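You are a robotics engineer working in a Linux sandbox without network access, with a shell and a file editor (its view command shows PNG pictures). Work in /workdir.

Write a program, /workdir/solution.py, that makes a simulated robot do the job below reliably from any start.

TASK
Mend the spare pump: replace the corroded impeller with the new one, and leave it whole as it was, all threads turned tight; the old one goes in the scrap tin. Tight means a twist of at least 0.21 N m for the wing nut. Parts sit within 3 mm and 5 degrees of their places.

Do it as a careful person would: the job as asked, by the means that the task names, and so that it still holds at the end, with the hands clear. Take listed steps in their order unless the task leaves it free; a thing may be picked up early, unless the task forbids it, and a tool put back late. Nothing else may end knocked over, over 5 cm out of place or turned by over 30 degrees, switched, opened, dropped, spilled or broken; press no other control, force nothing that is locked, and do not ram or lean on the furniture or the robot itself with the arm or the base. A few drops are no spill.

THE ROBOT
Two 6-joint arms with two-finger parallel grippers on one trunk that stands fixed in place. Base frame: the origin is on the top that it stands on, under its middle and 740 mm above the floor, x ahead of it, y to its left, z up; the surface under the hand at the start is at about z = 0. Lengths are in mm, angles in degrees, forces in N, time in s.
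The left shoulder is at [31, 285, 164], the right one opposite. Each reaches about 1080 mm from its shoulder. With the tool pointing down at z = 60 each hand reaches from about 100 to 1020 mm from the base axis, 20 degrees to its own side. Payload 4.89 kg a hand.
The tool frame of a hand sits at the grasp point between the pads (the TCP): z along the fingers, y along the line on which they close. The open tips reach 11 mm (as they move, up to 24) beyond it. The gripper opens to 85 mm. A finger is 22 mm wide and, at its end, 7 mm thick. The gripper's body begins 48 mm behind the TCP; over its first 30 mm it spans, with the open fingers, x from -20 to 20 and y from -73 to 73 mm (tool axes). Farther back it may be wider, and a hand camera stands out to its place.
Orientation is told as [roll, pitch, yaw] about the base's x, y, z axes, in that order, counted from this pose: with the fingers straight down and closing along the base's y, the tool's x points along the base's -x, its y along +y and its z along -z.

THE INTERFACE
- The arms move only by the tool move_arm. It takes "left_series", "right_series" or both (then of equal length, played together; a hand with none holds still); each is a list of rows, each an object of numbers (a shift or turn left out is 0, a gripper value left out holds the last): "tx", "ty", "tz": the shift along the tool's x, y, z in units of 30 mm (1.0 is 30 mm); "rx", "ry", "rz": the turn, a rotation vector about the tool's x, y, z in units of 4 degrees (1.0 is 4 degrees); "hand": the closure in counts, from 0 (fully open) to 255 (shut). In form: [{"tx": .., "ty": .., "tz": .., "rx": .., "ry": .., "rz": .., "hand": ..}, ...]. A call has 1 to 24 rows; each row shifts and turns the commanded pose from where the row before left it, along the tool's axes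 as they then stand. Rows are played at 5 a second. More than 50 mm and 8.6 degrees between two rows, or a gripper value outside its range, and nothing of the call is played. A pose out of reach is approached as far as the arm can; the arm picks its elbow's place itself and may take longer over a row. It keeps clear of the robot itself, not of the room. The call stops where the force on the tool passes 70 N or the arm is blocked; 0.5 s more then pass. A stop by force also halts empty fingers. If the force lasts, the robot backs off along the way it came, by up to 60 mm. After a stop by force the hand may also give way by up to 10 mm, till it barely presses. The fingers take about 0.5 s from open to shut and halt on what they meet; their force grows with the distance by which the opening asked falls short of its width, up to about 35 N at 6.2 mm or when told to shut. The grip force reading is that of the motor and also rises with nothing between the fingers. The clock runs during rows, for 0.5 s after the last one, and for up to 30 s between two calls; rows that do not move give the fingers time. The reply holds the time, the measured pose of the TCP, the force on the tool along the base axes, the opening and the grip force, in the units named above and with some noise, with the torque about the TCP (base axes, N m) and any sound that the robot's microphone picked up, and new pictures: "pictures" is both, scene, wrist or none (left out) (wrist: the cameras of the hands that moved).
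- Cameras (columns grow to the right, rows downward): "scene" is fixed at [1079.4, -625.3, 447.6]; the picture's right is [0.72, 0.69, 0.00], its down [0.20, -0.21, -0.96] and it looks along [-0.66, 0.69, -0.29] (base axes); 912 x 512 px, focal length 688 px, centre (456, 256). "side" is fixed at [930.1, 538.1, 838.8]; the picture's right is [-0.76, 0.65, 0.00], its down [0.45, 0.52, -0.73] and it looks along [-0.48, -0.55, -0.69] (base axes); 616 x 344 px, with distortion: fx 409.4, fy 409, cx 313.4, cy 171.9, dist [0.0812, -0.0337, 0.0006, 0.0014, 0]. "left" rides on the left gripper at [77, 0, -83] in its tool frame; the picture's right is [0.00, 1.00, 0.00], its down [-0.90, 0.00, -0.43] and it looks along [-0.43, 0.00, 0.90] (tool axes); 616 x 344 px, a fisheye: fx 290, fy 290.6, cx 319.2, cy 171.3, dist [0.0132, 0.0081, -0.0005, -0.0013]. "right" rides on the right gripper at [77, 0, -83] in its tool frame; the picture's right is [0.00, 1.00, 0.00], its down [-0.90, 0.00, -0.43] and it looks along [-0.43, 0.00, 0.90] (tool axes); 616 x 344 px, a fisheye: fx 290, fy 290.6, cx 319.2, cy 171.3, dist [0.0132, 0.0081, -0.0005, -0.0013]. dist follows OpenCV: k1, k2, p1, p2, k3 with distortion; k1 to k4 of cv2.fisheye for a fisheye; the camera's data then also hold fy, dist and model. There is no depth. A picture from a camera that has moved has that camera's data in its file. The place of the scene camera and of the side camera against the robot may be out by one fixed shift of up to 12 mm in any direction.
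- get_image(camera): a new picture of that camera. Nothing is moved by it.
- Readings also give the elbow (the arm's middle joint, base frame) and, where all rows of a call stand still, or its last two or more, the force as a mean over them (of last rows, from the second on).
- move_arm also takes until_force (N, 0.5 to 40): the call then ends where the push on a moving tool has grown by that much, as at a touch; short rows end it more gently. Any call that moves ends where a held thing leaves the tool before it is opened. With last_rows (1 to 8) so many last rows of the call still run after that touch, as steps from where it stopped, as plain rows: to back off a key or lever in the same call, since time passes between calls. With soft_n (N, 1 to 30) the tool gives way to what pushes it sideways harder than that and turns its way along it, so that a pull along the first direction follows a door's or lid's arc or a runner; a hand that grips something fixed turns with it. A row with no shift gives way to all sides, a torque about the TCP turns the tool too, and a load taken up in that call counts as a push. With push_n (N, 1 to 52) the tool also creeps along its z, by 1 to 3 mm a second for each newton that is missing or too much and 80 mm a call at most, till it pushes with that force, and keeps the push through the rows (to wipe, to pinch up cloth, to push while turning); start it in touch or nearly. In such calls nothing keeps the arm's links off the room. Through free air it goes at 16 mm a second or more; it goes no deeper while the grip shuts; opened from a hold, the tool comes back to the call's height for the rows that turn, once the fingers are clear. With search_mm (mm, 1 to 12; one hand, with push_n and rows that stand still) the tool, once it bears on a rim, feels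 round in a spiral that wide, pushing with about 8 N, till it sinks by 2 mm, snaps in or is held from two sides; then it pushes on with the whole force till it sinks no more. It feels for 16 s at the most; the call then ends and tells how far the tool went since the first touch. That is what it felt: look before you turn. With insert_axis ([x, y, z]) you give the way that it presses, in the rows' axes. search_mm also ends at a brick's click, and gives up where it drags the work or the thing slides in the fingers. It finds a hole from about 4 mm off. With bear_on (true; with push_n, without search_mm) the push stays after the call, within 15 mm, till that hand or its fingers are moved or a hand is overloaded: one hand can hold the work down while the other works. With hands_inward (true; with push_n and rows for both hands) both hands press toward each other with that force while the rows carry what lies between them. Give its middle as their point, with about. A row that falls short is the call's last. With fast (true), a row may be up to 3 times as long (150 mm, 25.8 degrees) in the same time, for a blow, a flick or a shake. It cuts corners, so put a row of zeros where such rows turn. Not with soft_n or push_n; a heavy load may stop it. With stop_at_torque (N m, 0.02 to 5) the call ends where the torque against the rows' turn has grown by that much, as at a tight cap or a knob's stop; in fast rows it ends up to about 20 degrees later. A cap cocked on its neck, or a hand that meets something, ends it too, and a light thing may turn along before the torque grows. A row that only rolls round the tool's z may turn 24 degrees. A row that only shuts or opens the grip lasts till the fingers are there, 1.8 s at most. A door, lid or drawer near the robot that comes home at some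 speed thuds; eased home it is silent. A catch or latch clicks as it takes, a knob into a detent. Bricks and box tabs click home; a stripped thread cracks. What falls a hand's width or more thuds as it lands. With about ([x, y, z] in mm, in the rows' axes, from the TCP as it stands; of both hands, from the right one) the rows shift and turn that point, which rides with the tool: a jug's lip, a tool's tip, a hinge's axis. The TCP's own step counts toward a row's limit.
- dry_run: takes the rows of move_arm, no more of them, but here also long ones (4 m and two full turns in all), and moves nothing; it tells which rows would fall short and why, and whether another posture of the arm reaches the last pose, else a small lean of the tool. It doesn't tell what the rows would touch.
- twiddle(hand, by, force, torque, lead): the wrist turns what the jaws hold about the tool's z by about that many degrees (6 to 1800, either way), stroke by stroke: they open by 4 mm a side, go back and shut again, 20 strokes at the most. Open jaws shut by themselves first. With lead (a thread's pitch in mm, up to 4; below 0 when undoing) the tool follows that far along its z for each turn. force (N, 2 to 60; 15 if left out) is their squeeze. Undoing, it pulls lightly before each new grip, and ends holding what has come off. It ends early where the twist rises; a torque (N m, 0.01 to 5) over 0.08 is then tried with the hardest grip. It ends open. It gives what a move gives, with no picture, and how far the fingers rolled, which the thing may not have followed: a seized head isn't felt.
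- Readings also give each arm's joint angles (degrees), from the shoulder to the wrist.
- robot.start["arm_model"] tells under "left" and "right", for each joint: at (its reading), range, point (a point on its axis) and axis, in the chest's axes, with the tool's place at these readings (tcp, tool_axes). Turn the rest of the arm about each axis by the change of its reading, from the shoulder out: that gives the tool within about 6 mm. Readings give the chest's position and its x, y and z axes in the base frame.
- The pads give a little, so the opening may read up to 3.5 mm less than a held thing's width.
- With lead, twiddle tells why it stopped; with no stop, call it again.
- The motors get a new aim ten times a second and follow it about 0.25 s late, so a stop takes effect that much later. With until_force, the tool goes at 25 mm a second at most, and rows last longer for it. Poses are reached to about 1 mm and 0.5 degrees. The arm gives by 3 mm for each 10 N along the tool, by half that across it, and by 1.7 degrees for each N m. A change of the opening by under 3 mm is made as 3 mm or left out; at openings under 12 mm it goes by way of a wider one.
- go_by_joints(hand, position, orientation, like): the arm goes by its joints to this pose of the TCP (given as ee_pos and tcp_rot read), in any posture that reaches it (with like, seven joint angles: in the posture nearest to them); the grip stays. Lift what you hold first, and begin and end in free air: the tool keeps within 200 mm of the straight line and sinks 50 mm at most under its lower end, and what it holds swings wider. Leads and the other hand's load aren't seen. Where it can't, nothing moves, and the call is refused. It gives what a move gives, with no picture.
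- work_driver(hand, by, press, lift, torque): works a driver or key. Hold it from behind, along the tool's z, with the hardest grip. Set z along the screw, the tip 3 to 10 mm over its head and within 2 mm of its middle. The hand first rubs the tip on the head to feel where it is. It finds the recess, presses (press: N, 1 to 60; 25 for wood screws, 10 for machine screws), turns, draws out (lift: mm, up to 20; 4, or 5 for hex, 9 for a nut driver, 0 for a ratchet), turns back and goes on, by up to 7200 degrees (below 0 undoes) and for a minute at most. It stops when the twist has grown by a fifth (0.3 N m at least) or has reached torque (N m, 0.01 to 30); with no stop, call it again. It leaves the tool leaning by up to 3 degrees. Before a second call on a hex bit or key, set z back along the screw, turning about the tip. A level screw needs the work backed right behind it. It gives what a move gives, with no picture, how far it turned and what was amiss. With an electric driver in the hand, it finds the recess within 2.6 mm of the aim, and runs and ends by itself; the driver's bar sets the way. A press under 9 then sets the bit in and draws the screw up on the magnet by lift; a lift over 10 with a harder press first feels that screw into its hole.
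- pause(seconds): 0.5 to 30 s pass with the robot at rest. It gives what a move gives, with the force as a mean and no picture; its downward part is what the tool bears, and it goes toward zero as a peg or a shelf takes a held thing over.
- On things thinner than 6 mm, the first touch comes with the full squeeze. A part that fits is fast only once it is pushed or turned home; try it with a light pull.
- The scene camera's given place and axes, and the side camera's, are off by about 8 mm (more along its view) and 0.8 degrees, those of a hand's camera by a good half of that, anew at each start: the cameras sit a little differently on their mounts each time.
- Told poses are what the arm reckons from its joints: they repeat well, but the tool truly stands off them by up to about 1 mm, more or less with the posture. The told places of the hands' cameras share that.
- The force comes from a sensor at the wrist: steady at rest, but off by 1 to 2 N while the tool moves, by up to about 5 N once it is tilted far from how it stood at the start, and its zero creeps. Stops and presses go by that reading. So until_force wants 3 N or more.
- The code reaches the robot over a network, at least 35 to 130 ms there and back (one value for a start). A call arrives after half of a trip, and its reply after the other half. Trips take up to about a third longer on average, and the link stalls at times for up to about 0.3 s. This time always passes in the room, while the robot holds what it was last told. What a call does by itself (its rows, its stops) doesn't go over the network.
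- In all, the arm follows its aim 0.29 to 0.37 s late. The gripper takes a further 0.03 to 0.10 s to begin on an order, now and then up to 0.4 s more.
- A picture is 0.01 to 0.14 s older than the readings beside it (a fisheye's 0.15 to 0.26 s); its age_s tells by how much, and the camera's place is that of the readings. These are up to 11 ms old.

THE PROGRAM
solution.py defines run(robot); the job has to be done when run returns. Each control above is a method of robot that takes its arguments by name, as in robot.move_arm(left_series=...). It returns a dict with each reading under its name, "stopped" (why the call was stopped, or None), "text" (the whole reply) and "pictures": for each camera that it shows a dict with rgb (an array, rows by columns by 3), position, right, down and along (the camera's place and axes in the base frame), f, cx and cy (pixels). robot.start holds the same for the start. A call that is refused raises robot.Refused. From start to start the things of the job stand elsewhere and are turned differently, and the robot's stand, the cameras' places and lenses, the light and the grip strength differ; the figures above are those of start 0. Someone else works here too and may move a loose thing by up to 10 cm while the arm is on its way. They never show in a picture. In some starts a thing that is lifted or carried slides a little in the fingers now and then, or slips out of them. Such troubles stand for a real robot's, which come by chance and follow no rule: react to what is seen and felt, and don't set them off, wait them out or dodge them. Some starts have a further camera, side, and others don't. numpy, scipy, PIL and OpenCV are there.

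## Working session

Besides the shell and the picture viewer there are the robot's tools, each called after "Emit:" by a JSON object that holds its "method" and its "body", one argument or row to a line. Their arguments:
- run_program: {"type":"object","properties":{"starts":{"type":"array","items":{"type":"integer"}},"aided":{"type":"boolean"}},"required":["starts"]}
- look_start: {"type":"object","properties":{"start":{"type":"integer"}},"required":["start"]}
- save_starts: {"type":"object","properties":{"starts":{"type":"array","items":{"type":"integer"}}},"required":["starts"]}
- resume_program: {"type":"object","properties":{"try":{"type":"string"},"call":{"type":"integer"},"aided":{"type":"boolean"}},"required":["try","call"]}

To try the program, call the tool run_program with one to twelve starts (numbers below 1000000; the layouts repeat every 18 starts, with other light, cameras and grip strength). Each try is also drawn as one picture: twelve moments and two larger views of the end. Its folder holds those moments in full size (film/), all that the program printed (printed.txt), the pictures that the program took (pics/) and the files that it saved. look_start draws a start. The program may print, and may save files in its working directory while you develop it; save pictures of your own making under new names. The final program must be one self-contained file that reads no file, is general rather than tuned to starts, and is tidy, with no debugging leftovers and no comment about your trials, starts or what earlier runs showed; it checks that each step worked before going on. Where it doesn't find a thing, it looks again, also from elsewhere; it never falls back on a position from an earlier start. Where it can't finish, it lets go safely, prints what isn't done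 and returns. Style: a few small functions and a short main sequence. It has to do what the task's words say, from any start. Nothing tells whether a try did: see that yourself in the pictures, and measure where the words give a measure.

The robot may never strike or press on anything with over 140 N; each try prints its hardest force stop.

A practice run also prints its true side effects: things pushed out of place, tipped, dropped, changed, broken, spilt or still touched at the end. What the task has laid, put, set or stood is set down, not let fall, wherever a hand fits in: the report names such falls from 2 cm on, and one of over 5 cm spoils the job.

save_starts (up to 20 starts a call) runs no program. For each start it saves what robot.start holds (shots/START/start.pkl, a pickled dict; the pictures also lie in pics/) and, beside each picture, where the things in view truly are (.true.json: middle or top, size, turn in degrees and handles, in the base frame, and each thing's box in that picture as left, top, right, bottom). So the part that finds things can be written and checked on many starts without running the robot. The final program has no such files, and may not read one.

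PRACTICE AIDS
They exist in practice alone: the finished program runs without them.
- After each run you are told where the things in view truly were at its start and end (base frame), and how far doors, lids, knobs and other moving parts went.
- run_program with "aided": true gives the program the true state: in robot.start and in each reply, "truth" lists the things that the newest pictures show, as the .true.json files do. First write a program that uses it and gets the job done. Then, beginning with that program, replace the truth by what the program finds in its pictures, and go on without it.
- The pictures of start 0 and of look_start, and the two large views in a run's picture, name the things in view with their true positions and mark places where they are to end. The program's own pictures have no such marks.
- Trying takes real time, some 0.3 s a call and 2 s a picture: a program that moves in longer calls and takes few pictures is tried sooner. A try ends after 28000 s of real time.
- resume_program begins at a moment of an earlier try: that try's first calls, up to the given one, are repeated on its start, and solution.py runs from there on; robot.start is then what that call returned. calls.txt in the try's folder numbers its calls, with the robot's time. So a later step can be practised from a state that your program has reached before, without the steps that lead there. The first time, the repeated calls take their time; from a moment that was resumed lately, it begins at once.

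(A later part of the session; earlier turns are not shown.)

View /workdir/runs/030_start4/film.png

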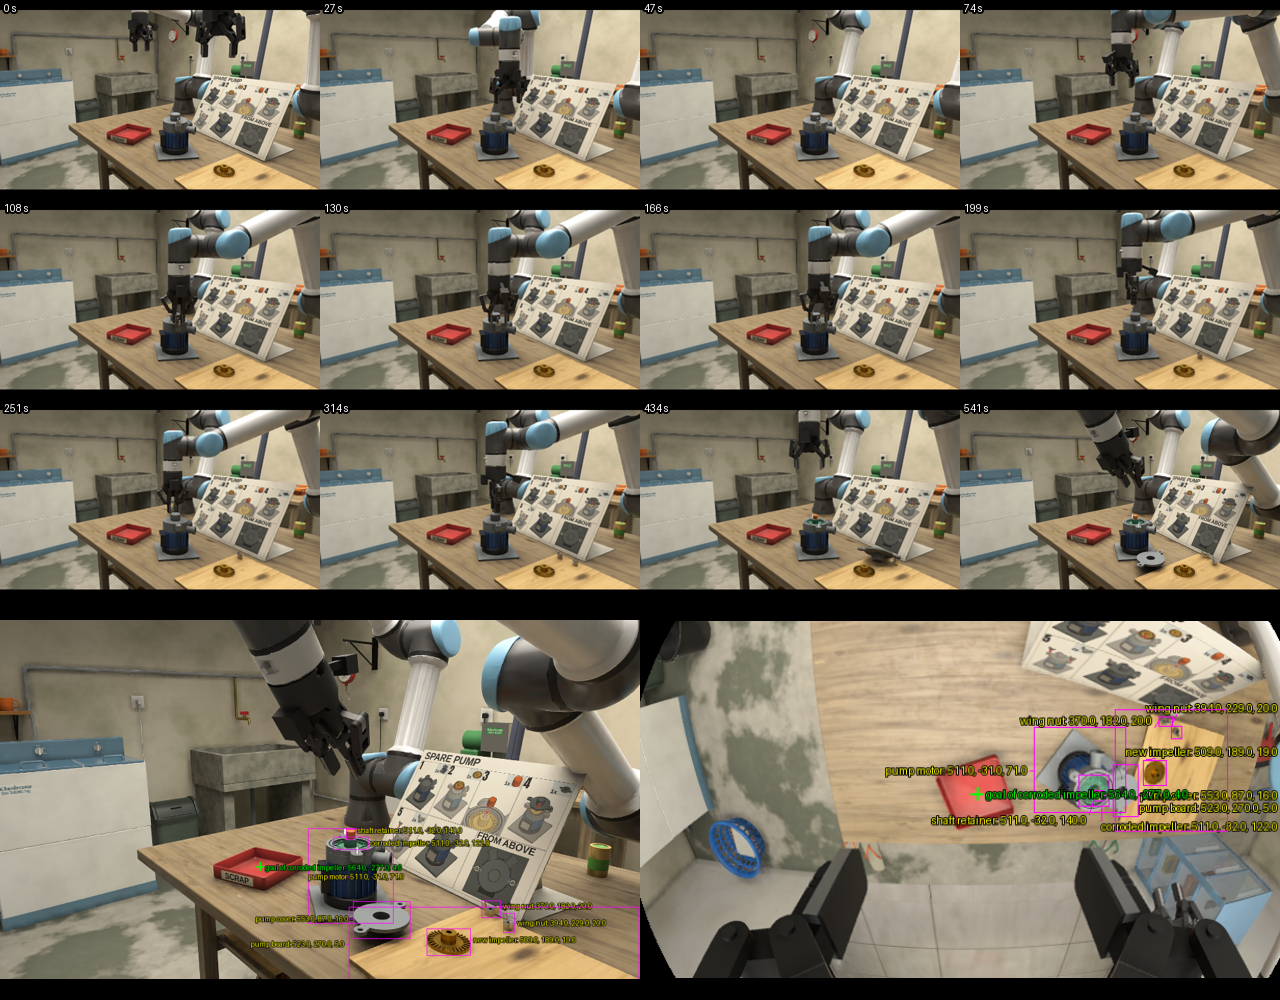

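```bash
cd /workdir/w; wc -l main.py; sed -n 1,400p main.py
```

```text
1149 main.py
"""Replaces the impeller of the spare pump.

Things are found by laying edge models of them over the pictures of the hand cameras.
Lengths are in mm and angles in degrees. A pose is a 4 x 4 matrix in the base frame. A thing's
frame lies in the middle of its foot; a hand's lies at the TCP, z up the wrist, camera towards -x.
"""
from dataclasses import dataclass
from functools import cache
from itertools import product

import cv2
import numpy as np
from numpy.linalg import inv, norm
from scipy.ndimage import maximum_filter, uniform_filter
from scipy.optimize import least_squares
from scipy.spatial import ConvexHull
from scipy.spatial.transform import Rotation

BOARD_TOP = 9.0
CHAMBER = 112.0  # the height of its floor
PUMP_TOP = 154.0
STUD = 60.0  # from the pump's axis
PITCH = 1.25
TIGHT = 0.45  # N m, twice what is asked
OFFSET = 133.3  # of a hand from its arm's plane
WRIST = 168.0  # roll either way from the arm's heading
FAIR = 0.7  # the least quality of a fit that is believed
FLAT = (5, 5, 0, 0, 0, 10)  # how a thing may differ from a guess: x, y, z, roll, pitch, yaw
FREE = (5, 5, 5, 10, 10, 10)
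BITES = ((0, 7.5), (0, 3), (4, 4), (-4, 4), (8, 3), (-8, 3))  # how far the fingertips lie beside and beyond a spot


class Mishap(Exception):
    """A part is not where it should be; it has to be found and taken again."""


class GiveUp(Exception):
    """The job can't be finished."""


# Geometry

def frame(x=0.0, y=0.0, z=0.0, roll=0.0, pitch=0.0, yaw=0.0):
    pose = np.eye(4)
    pose[:3, :3] = Rotation.from_euler("xyz", [roll, pitch, yaw], degrees=True).as_matrix()
    pose[:3, 3] = x, y, z
    return pose


def apply(pose, points):
    return np.asarray(points) @ pose[:3, :3].T + pose[:3, 3]


def wrap(angle):
    return (angle + 180) % 360 - 180


def yaw_of(pose):
    return np.degrees(np.arctan2(pose[1, 0] - pose[0, 1], pose[0, 0] + pose[1, 1]))


def tilt_of(pose):
    return np.degrees(np.arccos(np.clip(pose[2, 2], -1, 1)))


def lattice(*spans):
    return np.stack(np.meshgrid(*spans, indexing="ij"), -1)


def rod(radius, low, high, x=0.0):
    angles = np.radians(np.arange(0, 360, 10 if radius > 8 else 20))
    return [(x + radius * np.cos(a), radius * np.sin(a), z) for a in angles for z in (low, high)]


def at_studs(radius, low, high):
    return [rod(radius, low, high, x) for x in (STUD, -STUD)]


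def box(x, y, low, high):
    return lattice((-x, x), (-y, y), (low, high)).reshape(-1, 3)


def blocked(planes, points, eye):
    """Whether the sight lines from the points to the eye pass through a convex solid."""
    start = points @ planes[:, :3].T + planes[:, 3] + 0.15
    end = planes[:, :3] @ eye + planes[:, 3] + 0.15
    cross = start / (start - end + 1e-12)
    enter = np.where(start > end, cross, 0).max(1)
    leave = np.where(start < end, cross, 1).min(1)
    return np.maximum(enter, 0) < np.minimum(leave, 1)


class Shape:
    """Convex solids of one colour, with points spread along their edges; a share of these shows in a picture."""

    def __init__(self, colour, size, share, *solids):
        self.colour, self.size, self.share, self.solids = colour, size, share, solids
        self.corners, self.planes, rows = np.vstack(solids), [], []
        for corners in map(np.array, solids):
            hull = ConvexHull(corners)
            self.planes.append(np.unique(hull.equations.round(5), axis=0))
            for (face, k), other in np.ndenumerate(hull.neighbors):
                sides = hull.equations[[face, other], :3]
                if other > face and sides[0] @ sides[1] < 0.999:
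                    a, b = corners[np.delete(hull.simplices[face], k)]
                    count = max(1, round(norm(b - a) / (1 + size / 35)))
                    rows += [[a + (b - a) * (i + 0.5) / count, (b - a) / norm(b - a), *sides] for i in range(count)]
        rows = np.array(rows)
        self.points, self.tangents, *self.sides = rows[~self.buried(rows[:, 0], 0.15)].transpose(1, 0, 2)
        self.sharp = (self.sides[0] * self.sides[1]).sum(1) < 0.6
        self.middle = np.array([0, 0, self.points[:, 2].max() / 2])
        radii = norm(self.points[:, :2], axis=1)
        self.radius, self.waist = radii.max(), self.points[radii > 0.9 * radii.max(), 2].mean()

    def lowest(self, pose):
        return apply(pose, self.corners)[:, 2].min()

    def at(self, pose):
        """The planes of the solids in the base frame."""
        return [planes @ inv(pose) for planes in self.planes]

    def buried(self, points, depth):
        """Which of the points lie that deep in one of the solids."""
        return np.any([(points @ planes[:, :3].T + planes[:, 3]).max(1) < -depth for planes in self.planes], axis=0)

    def encloses(self, pose, points, depth):
        points = apply(inv(pose), points)
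        near = ((points > self.corners.min(0)) & (points < self.corners.max(0))).all(1)
        return self.buried(points[near], depth).any()


# What the things look like. A colour is the middle and the spread of log(red / green) and log(blue / green).

GREY, RED, PINE = (-0.08, 0.08, 0.09, 0.11), (0.72, 0.03, 0.35, 0.2), (0.1, -0.35, 0.15, 0.13)
BRASS, GREEN, ORANGE = (0.2, -1.2, 0.35, 0.65), (-0.48, -0.11, 0.2, 0.15), (0.48, -0.55, 0.22, 0.35)
STEEL = None  # mirrors its surroundings

LID = [rod(47.2, 0, 6), rod(19, 6, 30.5) + rod(17.5, 31, 32), box(58, 9, 0.3, 5.7),
       *at_studs(10.5, 0, 6), *at_studs(3.9, -0.1, 6.1)]
PORTS = [apply(frame(z=97, pitch=90, yaw=yaw), rod(*size))
         for yaw in (60, 120) for size in ((13.5, 40, 70), (16, 70, 78))]
BODY = [box(74.3, 74.3, 0, 8), rod(51.5, 8, 83), rod(47.2, 83, 122), apply(frame(y=-53), box(30, 8, 25, 62)), *PORTS,
        box(58, 9.7, 109.3, 121.7), *at_studs(10.5, 109, 122), *at_studs(2.4, 122, 135)]
WINGS = [[(side * x, y, z) for y in (-1.7, 1.7)
          for x, z in ((6.3, 4), (9, 4), (16.8, 13), (16.2, 22), (12.6, 22), (6.3, 13))] for side in (1, -1)]
WHEEL = [rod(33.2, 0, 3), rod(12, 3, 20), rod(4.4, -0.1, 20.1)]
FITTED_LID = [apply(frame(z=122), solid) for solid in LID]

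PUMP_OPEN = Shape(GREY, 100, 0.65, *BODY, *[rod(radius, 121, 122.1) for radius in (42.1, 39.4, 35.4)])
PUMP_COVERED = Shape(GREY, 100, 0.58, *BODY, *FITTED_LID)
PUMP_WHOLE = Shape(GREY, 100, 0.58, *BODY, *FITTED_LID, *at_studs(8.5, 128, 141), *at_studs(3.2, 128, 141.1))
COVER = Shape(GREY, 80, 0.66, *LID)
NUT = Shape(STEEL, 20, 0.5, rod(8.5, 0, 13), rod(3.2, -0.1, 13.1), *WINGS)
RETAINER = Shape(ORANGE, 17, 0.64, rod(8.3, 0, 14.4), rod(4.6, -0.1, 10))
NEW_IMPELLER, OLD_IMPELLER = Shape(BRASS, 60, 0.6, *WHEEL), Shape(GREEN, 60, 0.6, *WHEEL)
TIN = Shape(RED, 150, 0.52, [*box(73.5, 69.5, 0, 32), *box(69.5, 73.5, 0, 32)])
BOARD = Shape(PINE, 280, 0.65, box(140, 150, 0, BOARD_TOP))

# The tilts and spins at which a fallen part may lie, in groups that look alike.
ANYHOW = [(tilts, [0]) for tilts in ((0, 20, 40), (60, 80, 100, 120), (140, 160, 180))]
LIES = {NUT: [([0], [0]), ([90], [-23, 23]), ([60, 122], [0]), ([180], [0])], RETAINER: [([0], [0]), ([90], [0])]}


@dataclass(eq=False)
class Thing:
    name: str
    shape: Shape
    pose: np.ndarray = None


@dataclass
class Hold:
    """A spot on a part for a rough grip."""
    z: float
    width: float
    x: float = 0.0
    roll: float = 0.0
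    yaw: float = 0.0
    pitches: tuple = (-180, 180)  # of the hand, about the line on which its jaws close


@dataclass(eq=False)
class Part(Thing):
    home: np.ndarray = None  # its place in the pump's frame
    height: float = 0.0  # of the TCP over its foot in a proper grip
    width: float = 0.0  # between the jaws
    opening: float = 0.0
    holds: tuple = ()
    spins: tuple = tuple(range(0, 360, 15))  # the hand's yaws against it that make a proper grip
    threaded: bool = False
    held: np.ndarray = None  # its pose in the hand's frame
    rough: bool = False  # held just to be stood up or scrapped
    misses: int = 0


# Seeing

def fingertip(opening):
    """How far the fingers reach beyond the TCP."""
    return np.interp(opening, (45, 60, 85), (23.5, 21, 10.5))


class View:
    """One picture of a hand camera."""

    def __init__(self, picture, hand, opening, mount):
        self.picture, self.mount, self.weights = picture, mount, {}
        self.free = np.ones(picture["rgb"].shape[:2], np.float32)
        self.told = np.eye(4)
        self.told[:3] = np.transpose([picture[key] for key in ("right", "down", "along", "position")])
        self.rgb = cv2.GaussianBlur(picture["rgb"].astype(np.float32), (0, 0), 0.7)
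        logs = np.log(self.rgb + 4)
        self.tint = logs[..., [0, 2]] - logs[..., [1]]
        self.tint -= np.median(self.tint[-40:, 110:180], axis=(0, 1))  # a black finger gives the colour cast
        root = 24 * np.sqrt(self.rgb + 10)
        vivid = 2 * root - root.mean(2, keepdims=True)
        self.gx, self.gy = (cv2.Sobel(vivid, -1, *order, scale=1 / 8) for order in ((1, 0), (0, 1)))
        xx, yy, xy = (self.gx ** 2).sum(2), (self.gy ** 2).sum(2), (self.gx * self.gy).sum(2)
        energy = xx + yy + 4 * np.median(xx + yy) + 4
        self.grain = np.dstack([xx - yy, 2 * xy]) / energy[..., None]
        profile = ((-1, 0), (8, 0), (19, 18), (49, 75), (-1, 75))
        self.screens = [ConvexHull(apply(hand, [(x, side * (opening / 2 + y), z - fingertip(opening) - 0.5)
                                                for x in (-12, 12) for y, z in profile])).equations for side in (1, -1)]

    @property
    def camera(self):
        return self.told @ frame(*self.mount)

    def project(self, points):
        q, lens = apply(inv(self.camera), points), self.picture
        radius = np.hypot(q[..., 0], q[..., 1]) + 1e-9
        angle = np.arctan2(radius, q[..., 2])
        scale = angle * (1 + angle ** 2 * np.polyval(lens["dist"][::-1], angle ** 2)) / radius
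        return q[..., :2] * scale[..., None] * (lens["f"], lens["fy"]) + (lens["cx"], lens["cy"])

    def hide(self, shape, pose):
        """Notes that a known thing stands in the way; its foot plate may have things lying on it."""
        for pixel in self.edges(shape, pose)[1].round().astype(int):
            cv2.circle(self.grain, pixel, 3, 0, -1)
        self.screens += shape.at(pose)
        for corners in shape.solids[1:]:
            cv2.fillConvexPoly(self.free, cv2.convexHull(self.project(apply(pose, corners)).astype(np.int32)), 0)

    def paint(self, colour):
        """How well each pixel fits the colour; steel shows by differing from what lies round it."""
        if colour is STEEL:
            odd = norm(self.rgb - cv2.medianBlur(self.rgb.astype(np.uint8), 31), axis=2) ** 2
            return odd / (odd + 900)
        return 1 / (1 + (((self.tint - colour[:2]) / colour[2:]) ** 2).sum(2).astype(np.float32) ** 2)

    def favour(self, colour):
        """Full weight for edges beside the colour, half for others."""
        if colour not in self.weights:
            self.weights[colour] = 0.5 + 0.5 * cv2.dilate(cv2.blur(self.paint(colour), (3, 3)), np.ones((7, 7)))
        return self.weights[colour]

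    def edges(self, shape, pose):
        """The shape's edge points that should show, their pixels, and their normals in the picture."""
        eye = apply(inv(pose), self.camera[:3, 3])
        a, b = (((eye - shape.points) * side).sum(1) > 0 for side in shape.sides)
        shown = np.flatnonzero((a != b) | (a & shape.sharp))
        for planes in shape.planes + [screen @ pose for screen in self.screens]:
            shown = shown[~blocked(planes, shape.points[shown], eye)]
        points = shape.points[shown]
        pixels = self.project(apply(pose, points))
        along = self.project(apply(pose, points + 0.1 * shape.tangents[shown])) - pixels
        normals = along[:, ::-1] * (1, -1) / (norm(along, axis=1, keepdims=True) + 1e-9)
        inside = ((pixels > 3) & (pixels < np.array(self.rgb.shape[1::-1]) - 4)).all(1)
        return points[inside], pixels[inside], normals[inside]

    def snap(self, pixels, normals, reach):
        """For each point the picture's nearest edge of like direction, and how clear that is."""
        steps = np.linspace(-reach, reach, 41)
        lines = pixels[:, None] + normals[:, None] * steps[:, None]
        gx, gy = sample(self.gx, lines), sample(self.gy, lines)
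        nx, ny = normals.T[:, :, None, None]
        across, along = norm(gx * nx + gy * ny, axis=2), norm(gx * ny - gy * nx, axis=2)
        peaks = across == maximum_filter(across, (1, 3), mode="constant", cval=1e9)
        clear = np.maximum(across - 1.5 * along, 0) * peaks
        clear /= clear + 4
        best = np.arange(len(pixels)), (clear * np.exp(-(steps / reach) ** 2)).argmax(1)
        return lines[best], clear[best]


def sample(image, pixels):
    return cv2.remap(image, pixels.astype(np.float32), None, cv2.INTER_LINEAR)


def showing(views, shape, pose):
    return [(view, *edges) for view in views for edges in [view.edges(shape, pose)] if len(edges[0])]


def hits(views, shape, pose):
    """How well the pictures bear out each edge point of the shape; about 1 on average for the true pose."""
    scores = [np.zeros(20)]
    for view, _, pixels, normals in showing(views, shape, pose):
        found, clear = view.snap(pixels, normals, 2.0)
        near = np.exp(-((found - pixels) ** 2).sum(1) / 2)
        score = np.minimum(2 * clear, 1) * near * sample(view.favour(shape.colour), pixels[None])[0]
        scores.append(score[np.unique(pixels // 2, axis=0, return_index=True)[1]])
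    return np.concatenate(scores) / shape.share


def quality(views, shape, pose):
    return hits(views, shape, pose).mean()


def evidence(views, shape, pose):
    """How far the hits stand out from chance, so that a half-hidden fit counts for less; nil under the bench."""
    found = hits(views, shape, pose)
    return (found - 0.45).sum() / np.sqrt(len(found)) * (shape.lowest(pose) > -4)


def refine(views, shape, pose, slack, yaw=0.0, mount=None):
    """Moves the pose (and the camera's mount, if given) till the shape's edges lie on the pictures'."""
    pivot = frame(*apply(pose, shape.middle), yaw=yaw)
    spread = np.r_[slack, np.repeat((4, 0.5), 3) * (mount is not None)]
    change, free = np.r_[np.zeros(6), np.zeros(6) if mount is None else mount], spread > 0

    def moved(values):
        change[free] = values
        if mount is not None:
            mount[:] = change[6:]
        return pivot @ frame(*change[:6]) @ inv(pivot) @ pose

    def misses(values, pairs):
        now = moved(values)
        return np.concatenate([((view.project(apply(now, points)) - found) * normals).sum(1) * clear
                               for view, points, normals, found, clear in pairs] + [values / spread[free]])

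    values = change[free]
    for reach in (4, 3, 2, 1.5) if mount is None else (8, 6, 4, 3, 2, 2, 1.5):
        pairs = [(view, points, normals, *view.snap(pixels, normals, reach))
                 for view, points, pixels, normals in showing(views, shape, moved(values))]
        values = least_squares(misses, values, args=(pairs,), loss="cauchy", f_scale=reach / 5, max_nfev=12).x
    return moved(values)


def sweep(views, shape, poses, reach, yaw=0.0, blur=1.0):
    """Shifts each pose to where it fits best within reach (x, y, z) and gives them, the best first."""
    step = blur * min(norm(view.camera[:3, 3] - apply(poses[0], shape.middle)) for view in views) / 110
    grains = {view: cv2.GaussianBlur(view.grain, (0, 0), blur) for view in views}
    spans = [step * np.arange(-round(r / step), round(r / step) + 1) for r in reach]
    shifts = apply(frame(yaw=yaw), lattice(*spans).reshape(-1, 3))
    tried = []
    for pose in poses:
        total, count = np.zeros(len(shifts)), 20
        for view, points, _, normals in showing(views, shape, pose):
            some = slice(None, None, 1 + len(points) // 100)
            nx, ny = normals[some].T
            pixels = view.project(apply(pose, points[some]) + shifts[:, None])
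            alike = (sample(grains[view], pixels) * np.transpose([nx * nx - ny * ny, 2 * nx * ny])).sum(2)
            total += (alike * sample(view.favour(shape.colour), pixels)).mean(1) * len(points)
            count += len(points)
        tried.append((total.max() / np.sqrt(count), frame(*shifts[total.argmax()]) @ pose))
    return [pose for _, pose in sorted(tried, key=lambda pair: -pair[0])]


def match(views, shape, poses, reach, slack=FLAT, yaw=0.0):
    """The quality and the pose of the best fit near any of the poses."""
    fits = [refine(views, shape, pose, slack, yaw) for pose in sweep(views, shape, poses, reach, yaw)[:3]]
    return max(((quality(views, shape, pose), pose) for pose in fits), key=lambda pair: pair[0])


def patches(views, shape, middle, reach, heights):
    """Points where the views agree on a patch of the shape's colour and size, the clearest first."""
    span = np.arange(-reach, reach, shape.size / 6)
    grid = lattice(middle[0] + span, middle[1] + span, heights)
    total, seen = 0, 0.3
    for view in views:
        pixels = view.project(grid).reshape(len(span), -1, 2)
        paint, brightness = view.paint(shape.colour), view.rgb.max(2)
        if shape.colour is STEEL:
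            paint, busy = (cv2.GaussianBlur(image, (0, 0), 1) for image in (paint, 1.5 * norm(view.grain, axis=2)))
            paint = np.sqrt(paint * np.minimum(busy, 1))
        exposed = np.maximum(view.free, min(heights) > CHAMBER) * (brightness > 45)
        exposed *= (brightness < 252) | (shape.colour is STEEL)
        total, seen = total + sample(paint * exposed, pixels), seen + sample(exposed, pixels)
    share = (total / seen).reshape(grid.shape[:3])
    contrast = uniform_filter(share, (5, 5, 1)) - uniform_filter(share, (11, 11, 1))
    peaks = contrast == maximum_filter(contrast, 5)
    return grid[peaks][np.argsort(-contrast[peaks])]


def spun(pose, angles):
    return [pose @ frame(yaw=angle) for angle in angles]


def sight(views, thing, reach=12, turn=12):
    """Whether the thing shows about where it is believed to be; if so its pose is updated."""
    score, pose = match(views, thing.shape, spun(thing.pose, range(-turn, turn + 1, 6)), (reach, reach, 0))
    if score > FAIR:
        thing.pose = pose
    return score > FAIR


def spot_upright(views, thing, middle, reach, foot=0.0):
    """Looks for a thing that stands on a known level."""
    shape = thing.shape
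    top = foot + min(2 * shape.middle[2], 128)
```

```bash
cd /workdir/w; sed -n 400,800p main.py
```

```text
    top = foot + min(2 * shape.middle[2], 128)
    for x, y, _ in patches(views, shape, middle, reach, [top])[:3]:
        poses = spun(frame(x, y, foot), range(0, 360, 6))
        score, pose = match(views, shape, poses, (15 + shape.size / 6,) * 2 + (0,))
        if score > FAIR:
            thing.pose = pose
            return True
    return False


def best_fit(views, shape, poses):
    return max((refine(views, shape, pose, FREE) for pose in poses), key=lambda pose: evidence(views, shape, pose))


def tumbled(views, shape, point):
    """The best fit of a shape that lies anyhow near a point, sought from coarse to fine and either way up."""
    spins, blur, ways = range(0, 180, 15) if shape in (NUT, COVER) else [0], max(1, shape.size / 20), []
    for lies in LIES.get(shape, ANYHOW):
        poses = [frame(*point, roll=tilt, yaw=yaw) @ frame(*-shape.middle, yaw=spin)
                 for tilt, spin, yaw in product(*lies, range(0, 360, 12 if shape in LIES else 24))]
        poses = sweep(views, shape, poses, (5 + shape.size / 4,) * 3, blur=blur)[:3]
        if shape not in LIES:
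            poses = [pose @ frame(0, 0, 0, *lean) for pose in poses for lean in product((-9, 0, 9), repeat=2)]
            poses = sweep(views, shape, poses, (2 + shape.size / 10,) * 3, blur=blur / 2)[:1]
        pose = best_fit(views, shape, poses)
        ways += [pose, pose @ frame(z=2 * shape.waist, roll=180)]
    return best_fit(views, shape, [sweep(views, shape, spun(way, spins), (3, 3, 3))[0] for way in ways])


def steadied(views, part, pose):
    """The pose, or rather one that rests on a known level or stands upright there, if that fits nearly as well."""
    low = part.shape.lowest(pose)
    level = min((part.home[2, 3], BOARD_TOP, 0), key=lambda z: abs(z - low))
    ways = [(1, pose), (1.15, frame(z=level - low) @ pose)]
    ways += [(trust, frame(*pose[:2, 3], z, yaw=yaw_of(pose)))
             for trust, z in ((1.2, pose[2, 3]), (1.4, level)) if tilt_of(pose) < 12]
    fits = [(trust, refine(views, part.shape, way, FLAT)) for trust, way in ways]
    return max(fits, key=lambda fit: fit[0] * evidence(views, part.shape, fit[1]))[1]


def spot_fallen(views, part, middle, reach, bench):
    """Looks for a part that may lie anyhow, on the bench or on top of the pump."""
    shape, pump = part.shape, bench.pump
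    for view in views:
        view.hide(pump.shape, pump.pose @ frame(z=-12 * (part in (bench.old, bench.new))))
    high = patches(views, shape, pump.pose[:3, 3], 70, (122, 130, 138, 146))
    low = patches(views, shape, middle, reach, (8, 16, 24, 32))
    twins = [apply(other.pose, shape.middle) for other in bench.parts if other.shape is shape and other is not part]
    for point in (*low[:1], *high[:2], *low[1:8 if shape is NUT else 3]):
        pose = tumbled(views, shape, point)
        if evidence(views, shape, pose) > 5 and all(norm(apply(pose, shape.middle) - twin) > 14 for twin in twins):
            part.pose = max(spun(steadied(views, part, pose), (0, 180)), key=lambda way: way[:3, 0] @ part.pose[:3, 0])
            return True
    return False


# Moving

def pose_of(aim):
    """An aim is x, y, z, a lean (a level rotation vector) and a yaw that is not wrapped."""
    pose = frame(*aim[:3])
    pose[:3, :3] = Rotation.from_rotvec([*aim[3:5], 0], degrees=True).as_matrix()
    return pose @ frame(yaw=aim[5])


def aim_of(pose, near):
    yaw = near + wrap(yaw_of(pose) - near)
    lean = Rotation.from_matrix((pose @ frame(yaw=-yaw))[:3, :3]).as_rotvec(degrees=True)
    return np.array([*pose[:3, 3], *lean[:2], yaw])


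def shifted(aim, dz=0.0, turn=0.0):
    return aim + (0, 0, dz, 0, 0, turn)


def rows_between(start, goal, count):
    gap, flip = goal - start, np.array([-1, 1, -1])
    for i in range(count):
        move = inv(pose_of(start + gap * i / count)) @ pose_of(start + gap * (i + 1) / count)
        shift, spin = move[:3, 3] * flip / 30, Rotation.from_matrix(move[:3, :3]).as_rotvec(degrees=True) * flip / 4
        yield dict(zip(("tx", "ty", "tz", "rx", "ry", "rz"), np.r_[shift, spin].round(8).tolist()))


def count_rows(gap, step):
    turn = 8 if gap[:5].any() else 22.6
    return int(np.ceil(max(norm(gap[:3]) / step, (norm(gap[3:5]) + abs(gap[5])) / turn, 1)))


class Arm:
    def __init__(self, robot, name):
        self.robot, self.name, self.reply = robot, name, robot.start
        self.side = 1 if name == "left" else -1
        self.base = np.array(robot.start["arm_model"][name]["point"][0][:2])
        self.mount = np.zeros(6)
        self.part = None
        self.aim = self.measured()
        self.start_heading = self.heading(self.aim)

    def read(self, key):
        return self.reply[f"{self.name}_{key}"]

    @property
    def pose(self):
        return frame(*self.read("ee_pos"), *self.read("tcp_rot"))

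    @property
    def width(self):
        return self.read("gripper_width")

    @property
    def push(self):
        return self.read("contact_force")[2]

    def measured(self):
        joints = self.read("joint angles")
        return aim_of(self.pose, self.side * (joints[6] - joints[0]))

    def heading(self, point):
        """The hand's yaw at a point when the wrist is in the middle of its roll."""
        x, y = point[:2] - self.base
        return np.degrees(np.arctan2(y, x) + self.side * np.arcsin(min(OFFSET / np.hypot(x, y), 1)))

    def aim_at(self, pose, roll=0.0):
        """The aim for a pose, with the wrist's roll as near to the given one as can be."""
        return aim_of(pose, self.heading(pose[:3, 3]) + roll)

    def roll_for(self, pose):
        return wrap(yaw_of(pose) - self.heading(pose[:3, 3]))

    def wrist(self, pose):
        """The middles of the wrist's two joints and of the forearm's end."""
        outer = apply(pose, (0, 0, 242))
        across = frame(yaw=self.heading(outer))[:3, 1]
        inner = outer + 100 * np.cross(pose[:3, 2], across) / norm(np.cross(pose[:3, 2], across))
        return np.array([outer, inner, inner + OFFSET * self.side * across])

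    def reaches(self, path):
        rows = [row for start, goal in zip(path, path[1:]) for row in rows_between(start, goal, 6)]
        return "fall short" not in self.robot.dry_run(**{f"{self.name}_series": rows})["text"]

    def go(self, *goals, step=40.0, **guards):
        """Goes through aims, and openings of the jaws. Tells whether it was stopped on the way."""
        rows, start, end = [], self.aim, self.aim
        for goal in goals:
            if np.isscalar(goal):
                rows.append({"hand": 255 * (1 - goal / 85)})
            else:
                rows, end = rows + list(rows_between(end, goal, count_rows(goal - end, step))), goal
        for first in range(0, len(rows), 24):
            self.reply = self.robot.move_arm(**{f"{self.name}_series": rows[first:first + 24]}, **guards)
            if self.reply["stopped"]:
                break
        stopped = self.reply["stopped"]
        if stopped and guards and len(goals) == 1:
            gap = end - start
            end = start + gap * np.clip((self.measured() - start) @ gap / (gap @ gap + 1e-9), 0, 1)
        self.aim = self.measured() if stopped and not guards else end
        if self.part and (self.width < 2 or "left the tool" in str(stopped)):
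            part, self.part = self.part, None
            back = (start - self.aim)[:2]  # the hand has gone on a little since
            part.pose = frame(*back * min(1, 70 / (norm(back) + 1))) @ self.pose @ part.held
            raise Mishap(f"the {part.name} slipped out")
        return bool(stopped)

    def settle(self):
        """Comes to rest in free air and brings the aim in line with where the hand is."""
        self.reply = self.robot.pause(seconds=0.5)
        error = self.measured() - self.aim
        self.aim = self.aim + error * (1 if norm(error) > 1.5 else 0.4)

    def look(self):
        self.settle()
        picture = self.robot.get_image(camera=self.name)["pictures"][self.name]
        return View(picture, self.pose, self.width, self.mount)

    def past_load(self, view):
        view.screens += self.part.shape.at(self.pose @ self.part.held) if self.part else []
        return view

    def let_go(self, opening=None):
        """Opens the jaws and draws back along the fingers."""
        part, self.part = self.part, None
        if part:
            part.pose = self.pose @ part.held
        self.go(opening or min(self.width + 20, 76))
        self.go(aim_of(pose_of(self.aim) @ frame(z=32), self.aim[5]))

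    def park(self):
        """Draws the hand in and up without swinging the shoulder outwards."""
        x, y, _ = apply(frame(*self.base, yaw=self.start_heading), (280, -OFFSET * self.side, 0))
        self.go(shifted(self.aim, max(0, 380 - self.aim[2])), np.array([x, y, 580, 0, 0, self.start_heading]))


class Bench:
    """What is known of the things of the job."""

    def __init__(self):
        self.pump, self.board, self.tin = Thing("pump", PUMP_WHOLE), Thing("board", BOARD), Thing("scrap tin", TIN)
        nut = Hold(15, 33.5, yaw=90), Hold(7, 17), Hold(10.5, 21, roll=90, pitches=(-90, 90))
        knob = [Hold(22, 38, yaw=yaw, pitches=(-60, 60)) for yaw in (0, 90)]
        ear = Hold(3, 21, x=-63, yaw=90, pitches=(-180, 0))
        sleeve = Hold(7, 17), Hold(2.5, 17), Hold(7.2, 14.4, roll=90, pitches=(0, 0))
        wheel = Hold(13, 23.5, pitches=(-45, 45)), Hold(1.5, 66)
        self.nuts = [Part("wing nut", NUT, None, frame(x, 0, 128), 26.5, 16.5, 46, nut, (0, 180), threaded=True)
                     for x in (STUD, -STUD)]
        self.cover = Part("cover", COVER, None, frame(z=122), 36, 38, 60, (*knob, ear), (90, 270))
        self.retainer = Part("shaft retainer", RETAINER, None, frame(z=132), 28, 17, 35, sleeve)
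        self.old = Part("corroded impeller", OLD_IMPELLER, None, frame(z=CHAMBER), 31.5, 23.5, 42, wheel)
        self.new = Part("new impeller", NEW_IMPELLER, None, frame(z=CHAMBER), 31.5, 23.5, 42, wheel)
        self.parts = [*self.nuts, self.cover, self.retainer, self.old, self.new]

    def others(self, part):
        return [other for other in self.parts if other is not part and other.pose is not None]

    def by_pump(self, points, within=175):
        return norm(np.array(points)[..., :2] - self.pump.pose[:2, 3], axis=-1).min() < within

    def is_home(self, part):
        off = inv(self.pump.pose @ part.home) @ part.pose
        return norm(off[:3, 3]) < 3.5 and tilt_of(off) < 4

    def in_tin(self, pose):
        return abs(apply(inv(self.tin.pose), pose[:3, 3]) - (0, 0, -20)).max() < 50


def route(bench, arm, goal):
    """The way up, across and down to an aim, high enough for the hand and its load to clear what lies between."""
    if norm(goal[:2] - arm.aim[:2]) < 12 and norm(goal[3:] - arm.aim[3:]) < 30:
        return [goal]
    part, line = arm.part, np.linspace(arm.aim[:2], goal[:2], 30)
    hang = 24 if not part else norm(apply(part.held, part.shape.points), axis=1).max() if part.rough else part.height
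    level = (PUMP_TOP if bench.by_pump(line) or norm([goal[3:5], arm.aim[3:5]]) > 10 else 45) + 16 + hang
    level = max(level, min(arm.aim[2], goal[2]), min(max(arm.aim[2], goal[2]), 380) if not part else 0)
    return [np.r_[aim[:2], max(aim[2], level), 0, 0, aim[5]] for aim in (arm.aim, goal)] + [goal]


def travel(bench, arm, goal, opening=None):
    for _ in range(2):
        stopped = arm.go(*route(bench, arm, goal)[:-1], *([opening] if opening else []), goal)
        if not stopped and norm(arm.measured()[:3] - goal[:3]) < 8:
            return
        arm.settle()
    raise GiveUp(f"the {arm.name} arm can't get to {goal[:3].round()}")


def look_from(bench, arm, point, z, roll=0.0, ahead=0.0, aside=0.0):
    """A view from a hand over a point, with the wrist rolled and the hand set off in its own frame."""
    pose = frame(*point[:2], z, yaw=arm.heading(point) + roll) @ frame(ahead, aside)
    travel(bench, arm, arm.aim_at(pose, roll), None if arm.part else 85)
    return arm.past_load(arm.look())


# Finding

def find_pump(bench, arms):
    """Surveys the bench from the parked hands and gives each hand's views."""
    views = {arm: [] for arm in arms}
    for arm in arms:
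        arm.park()
    for roll in (0, -70, 70):
        for arm in arms:
            arm.go(np.r_[arm.aim[:5], arm.start_heading + roll])
            views[arm].append(arm.look())
        if any(spot_upright([views[arm][-1]], bench.pump, (450, 0), 400) for arm in arms):
            return views
    raise GiveUp("the pump is not to be seen")


def calibrate(bench, arm):
    """Finds how the hand's camera sits on its mount, from views of the pump from four sides."""
    pump = bench.pump
    for turn in (0, 25, -25):
        arm.mount[:], views, shifts = 0, [], []
        spot_upright([look_from(bench, arm, pump.pose[:3, 3], 330, 3 * turn)], pump, pump.pose[:3, 3], 200)
        for roll, z, ahead, aside in ((135, 280, 0, -70), (45, 200, 20, 45), (-45, 200, 20, -45), (-135, 260, 0, 70)):
            views.append(look_from(bench, arm, pump.pose[:3, 3], z, roll + turn, ahead, aside))
            shifts.append(match(views[-1:], pump.shape, [pump.pose], (30, 30, 21), (5, 5, 5, 0, 0, 3))[1][:3, 3])
        system = np.vstack([np.c_[np.eye(3)[:, :2], -view.told[:3, :3]] for view in views])
        x, y, *arm.mount[:3] = np.linalg.lstsq(system, np.concatenate(shifts), rcond=None)[0]
        pose = refine(views, pump.shape, frame(x, y, yaw=yaw_of(pump.pose)), FLAT, mount=arm.mount)
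        if quality(views, pump.shape, pose) > FAIR:
            pump.pose = pose
            return views
    raise GiveUp(f"the {arm.name} camera's views of the pump don't agree")


def find_board(bench, arm, views):
    """Looks for the board's outline wherever it would bear the new impeller."""
    place = bench.new.pose[:3, 3]
    for roll in (0, 90, -90):
        views = views + [look_from(bench, arm, place, 420, roll)]
        poses = sweep(views[-1:], BOARD, spun(frame(*place[:2]), range(0, 180, 4)), (170, 170, 0))
        score, bench.board.pose = match(views, BOARD, poses[:6], (10, 10, 0))
        if score > FAIR:
            return
    raise GiveUp("the board is not to be seen")


def find_standing(bench, arm, views, thing, foot=0.0):
    """Finds a thing near the pump in the views at hand, else in new ones from higher up."""
    middle = bench.pump.pose[:3, 3]
    for roll in (0, 110, -110, None):
        if spot_upright(views, thing, middle, 520, foot):
            return
        if roll is not None:
            views = views[-2:] + [look_from(bench, arm, middle, 420, roll)]
    raise GiveUp(f"the {thing.name} is not to be seen")


def hunt(bench, arm, thing):
    """Looks for a thing that has been moved or has fallen: round its last place, round the pump, then farther off."""
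    last, pump, board = (each.pose[:3, 3] for each in (thing, bench.pump, bench.board))
    views, near = [], 230 if bench.by_pump(last) else 130
    rounds = (last, near, 150, 0), (pump, 230, 150, 30), (last, 330, 280, 0), (board, 230, 220, 30)
    for middle, z, reach, turn in rounds:
        views = views[-4:] + [look_from(bench, arm, middle, z, roll + turn, -40) for roll in (135, 45, -45, -135)]
        if isinstance(thing, Part):
            if spot_fallen(views, thing, middle, reach, bench):
                return
        elif sight(views, thing) or spot_upright(views, thing, middle, reach + 150):
            return
    raise GiveUp(f"the {thing.name} is lost")


def locate(bench, arm, thing, above=55):
    """Looks at a thing from above, and hunts for it if it is no longer there."""
    top = apply(thing.pose, thing.shape.points)[:, 2].max()
    top = max(top, PUMP_TOP * bench.by_pump(thing.pose[:3, 3], 150))
    view = look_from(bench, arm, thing.pose[:3, 3], top + above, ahead=15)
    if not sight([view], thing, 25, 90 if thing.shape is NUT else 12):
        hunt(bench, arm, thing)


def check(bench, arm, part, foot):
    """Looks at a part that has just been let go, expected upright with its foot at a point."""
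    part.pose = frame(*foot, yaw=yaw_of(part.pose))
    if not sight([arm.look()], part, 6, 30):
        hunt(bench, arm, part)


# Taking and laying

@cache
def hand_shape(opening):
    """The fingers, the gripper's body, the wrist and the camera."""
    profiles = ((0, 0), (8, 0), (8, 18), (0, 18)), ((0, 18), (19, 18), (45, 70), (0, 70))
    fingers = [[(x, side * (opening / 2 + y), z - fingertip(opening)) for x in (-11, 11) for y, z in profile]
               for profile in profiles for side in (1, -1)]
    return Shape(None, 250, 0, *fingers, box(21, 73, 47, 80), rod(42, 74, 280), apply(frame(-70), box(35, 30, 60, 120)))


def is_clear(bench, arm, part, pose, opening, floor):
    """Whether the open hand gets to a pose, from above and then along its fingers, without meeting anything."""
    hand = hand_shape(round(opening))
    if hand.lowest(pose) < floor or abs(arm.roll_for(pose)) > WRIST:
        return False
    path = [arm.aim, *route(bench, arm, arm.aim_at(pose @ frame(z=32))), arm.aim_at(pose)]
    things = [bench.pump, bench.board, *bench.others(part), *[bench.tin] * (not bench.in_tin(frame(*pose[:2, 3])))]
    edges = np.vstack([apply(thing.pose, thing.shape.points) for thing in things])
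    for step in map(pose_of, [*np.linspace(path[-1], path[-2], 3), *np.linspace(path[-2], path[-3], 10)]):
        points = apply(step, np.vstack([hand.points, hand.corners]))
        if hand.encloses(step, edges, 0.5) or any(thing.shape.encloses(thing.pose, points, 2.6) for thing in things):
            return False
    return tilt_of(pose) < 2 or (all(joint[2] > 75 + PUMP_TOP * bench.by_pump(joint, 140) for joint in arm.wrist(pose))
                                 and arm.reaches(path))


def strain(arm, pose):
    """How awkward a pose is; a wrist that leans back towards the robot may meet the leaflet."""
    inwards = max(0, 480 - norm(arm.wrist(pose)[0, :2]))
    return abs(arm.roll_for(pose)) / 20 + tilt_of(pose) * (0.5 + inwards / 100)


def righting(part, held):
    """The tilt that is left, and the hand's pitch, that stand a held part most nearly upright on a board."""
    def fault(turn):
        fall = part.shape.lowest(turn @ held) - hand_shape(part.width).lowest(turn)
        return tilt_of(turn @ held) + 12 * max(0, fall - part.shape.size / 15)

    return min((fault(frame(pitch=pitch)), pitch) for pitch in range(-60, 61, 5))


def proper_grips(arm, part, home):
    """Grips from its top: (cost, the hand's pose in the part's frame, width, opening).

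    Those are preferred with which the wrist can fit it the same way round as it was.
    """
    for grip in spun(frame(z=part.height), part.spins):
        yield 20 * (abs(arm.roll_for(home @ grip)) > WRIST), grip, part.width, part.opening


def rough_grips(part, to_stand):
    """Grips from any side; on a part that lies aslant the jaws close as level as the hold allows."""
    level = np.degrees(np.arctan2(part.pose[2, 1], part.pose[2, 0]))
    for hold, (ahead, depth) in product(part.holds, BITES):
        play = 28 * (hold.x == hold.roll == 0 and 20 < tilt_of(part.pose) < 160)
        yaws = [hold.yaw + spin for spin in part.spins]
        yaws = {round(yaw + np.clip(wrap(2 * (level - yaw)) / 2, -play, play)) for yaw in yaws}
        for pitch in range(hold.pitches[0], hold.pitches[1] + 1, 15):
            spot = frame(hold.x, 0, hold.z, hold.roll) @ frame(pitch=pitch)
            grip = spot @ frame(ahead, 0, fingertip(hold.width) - depth)
```

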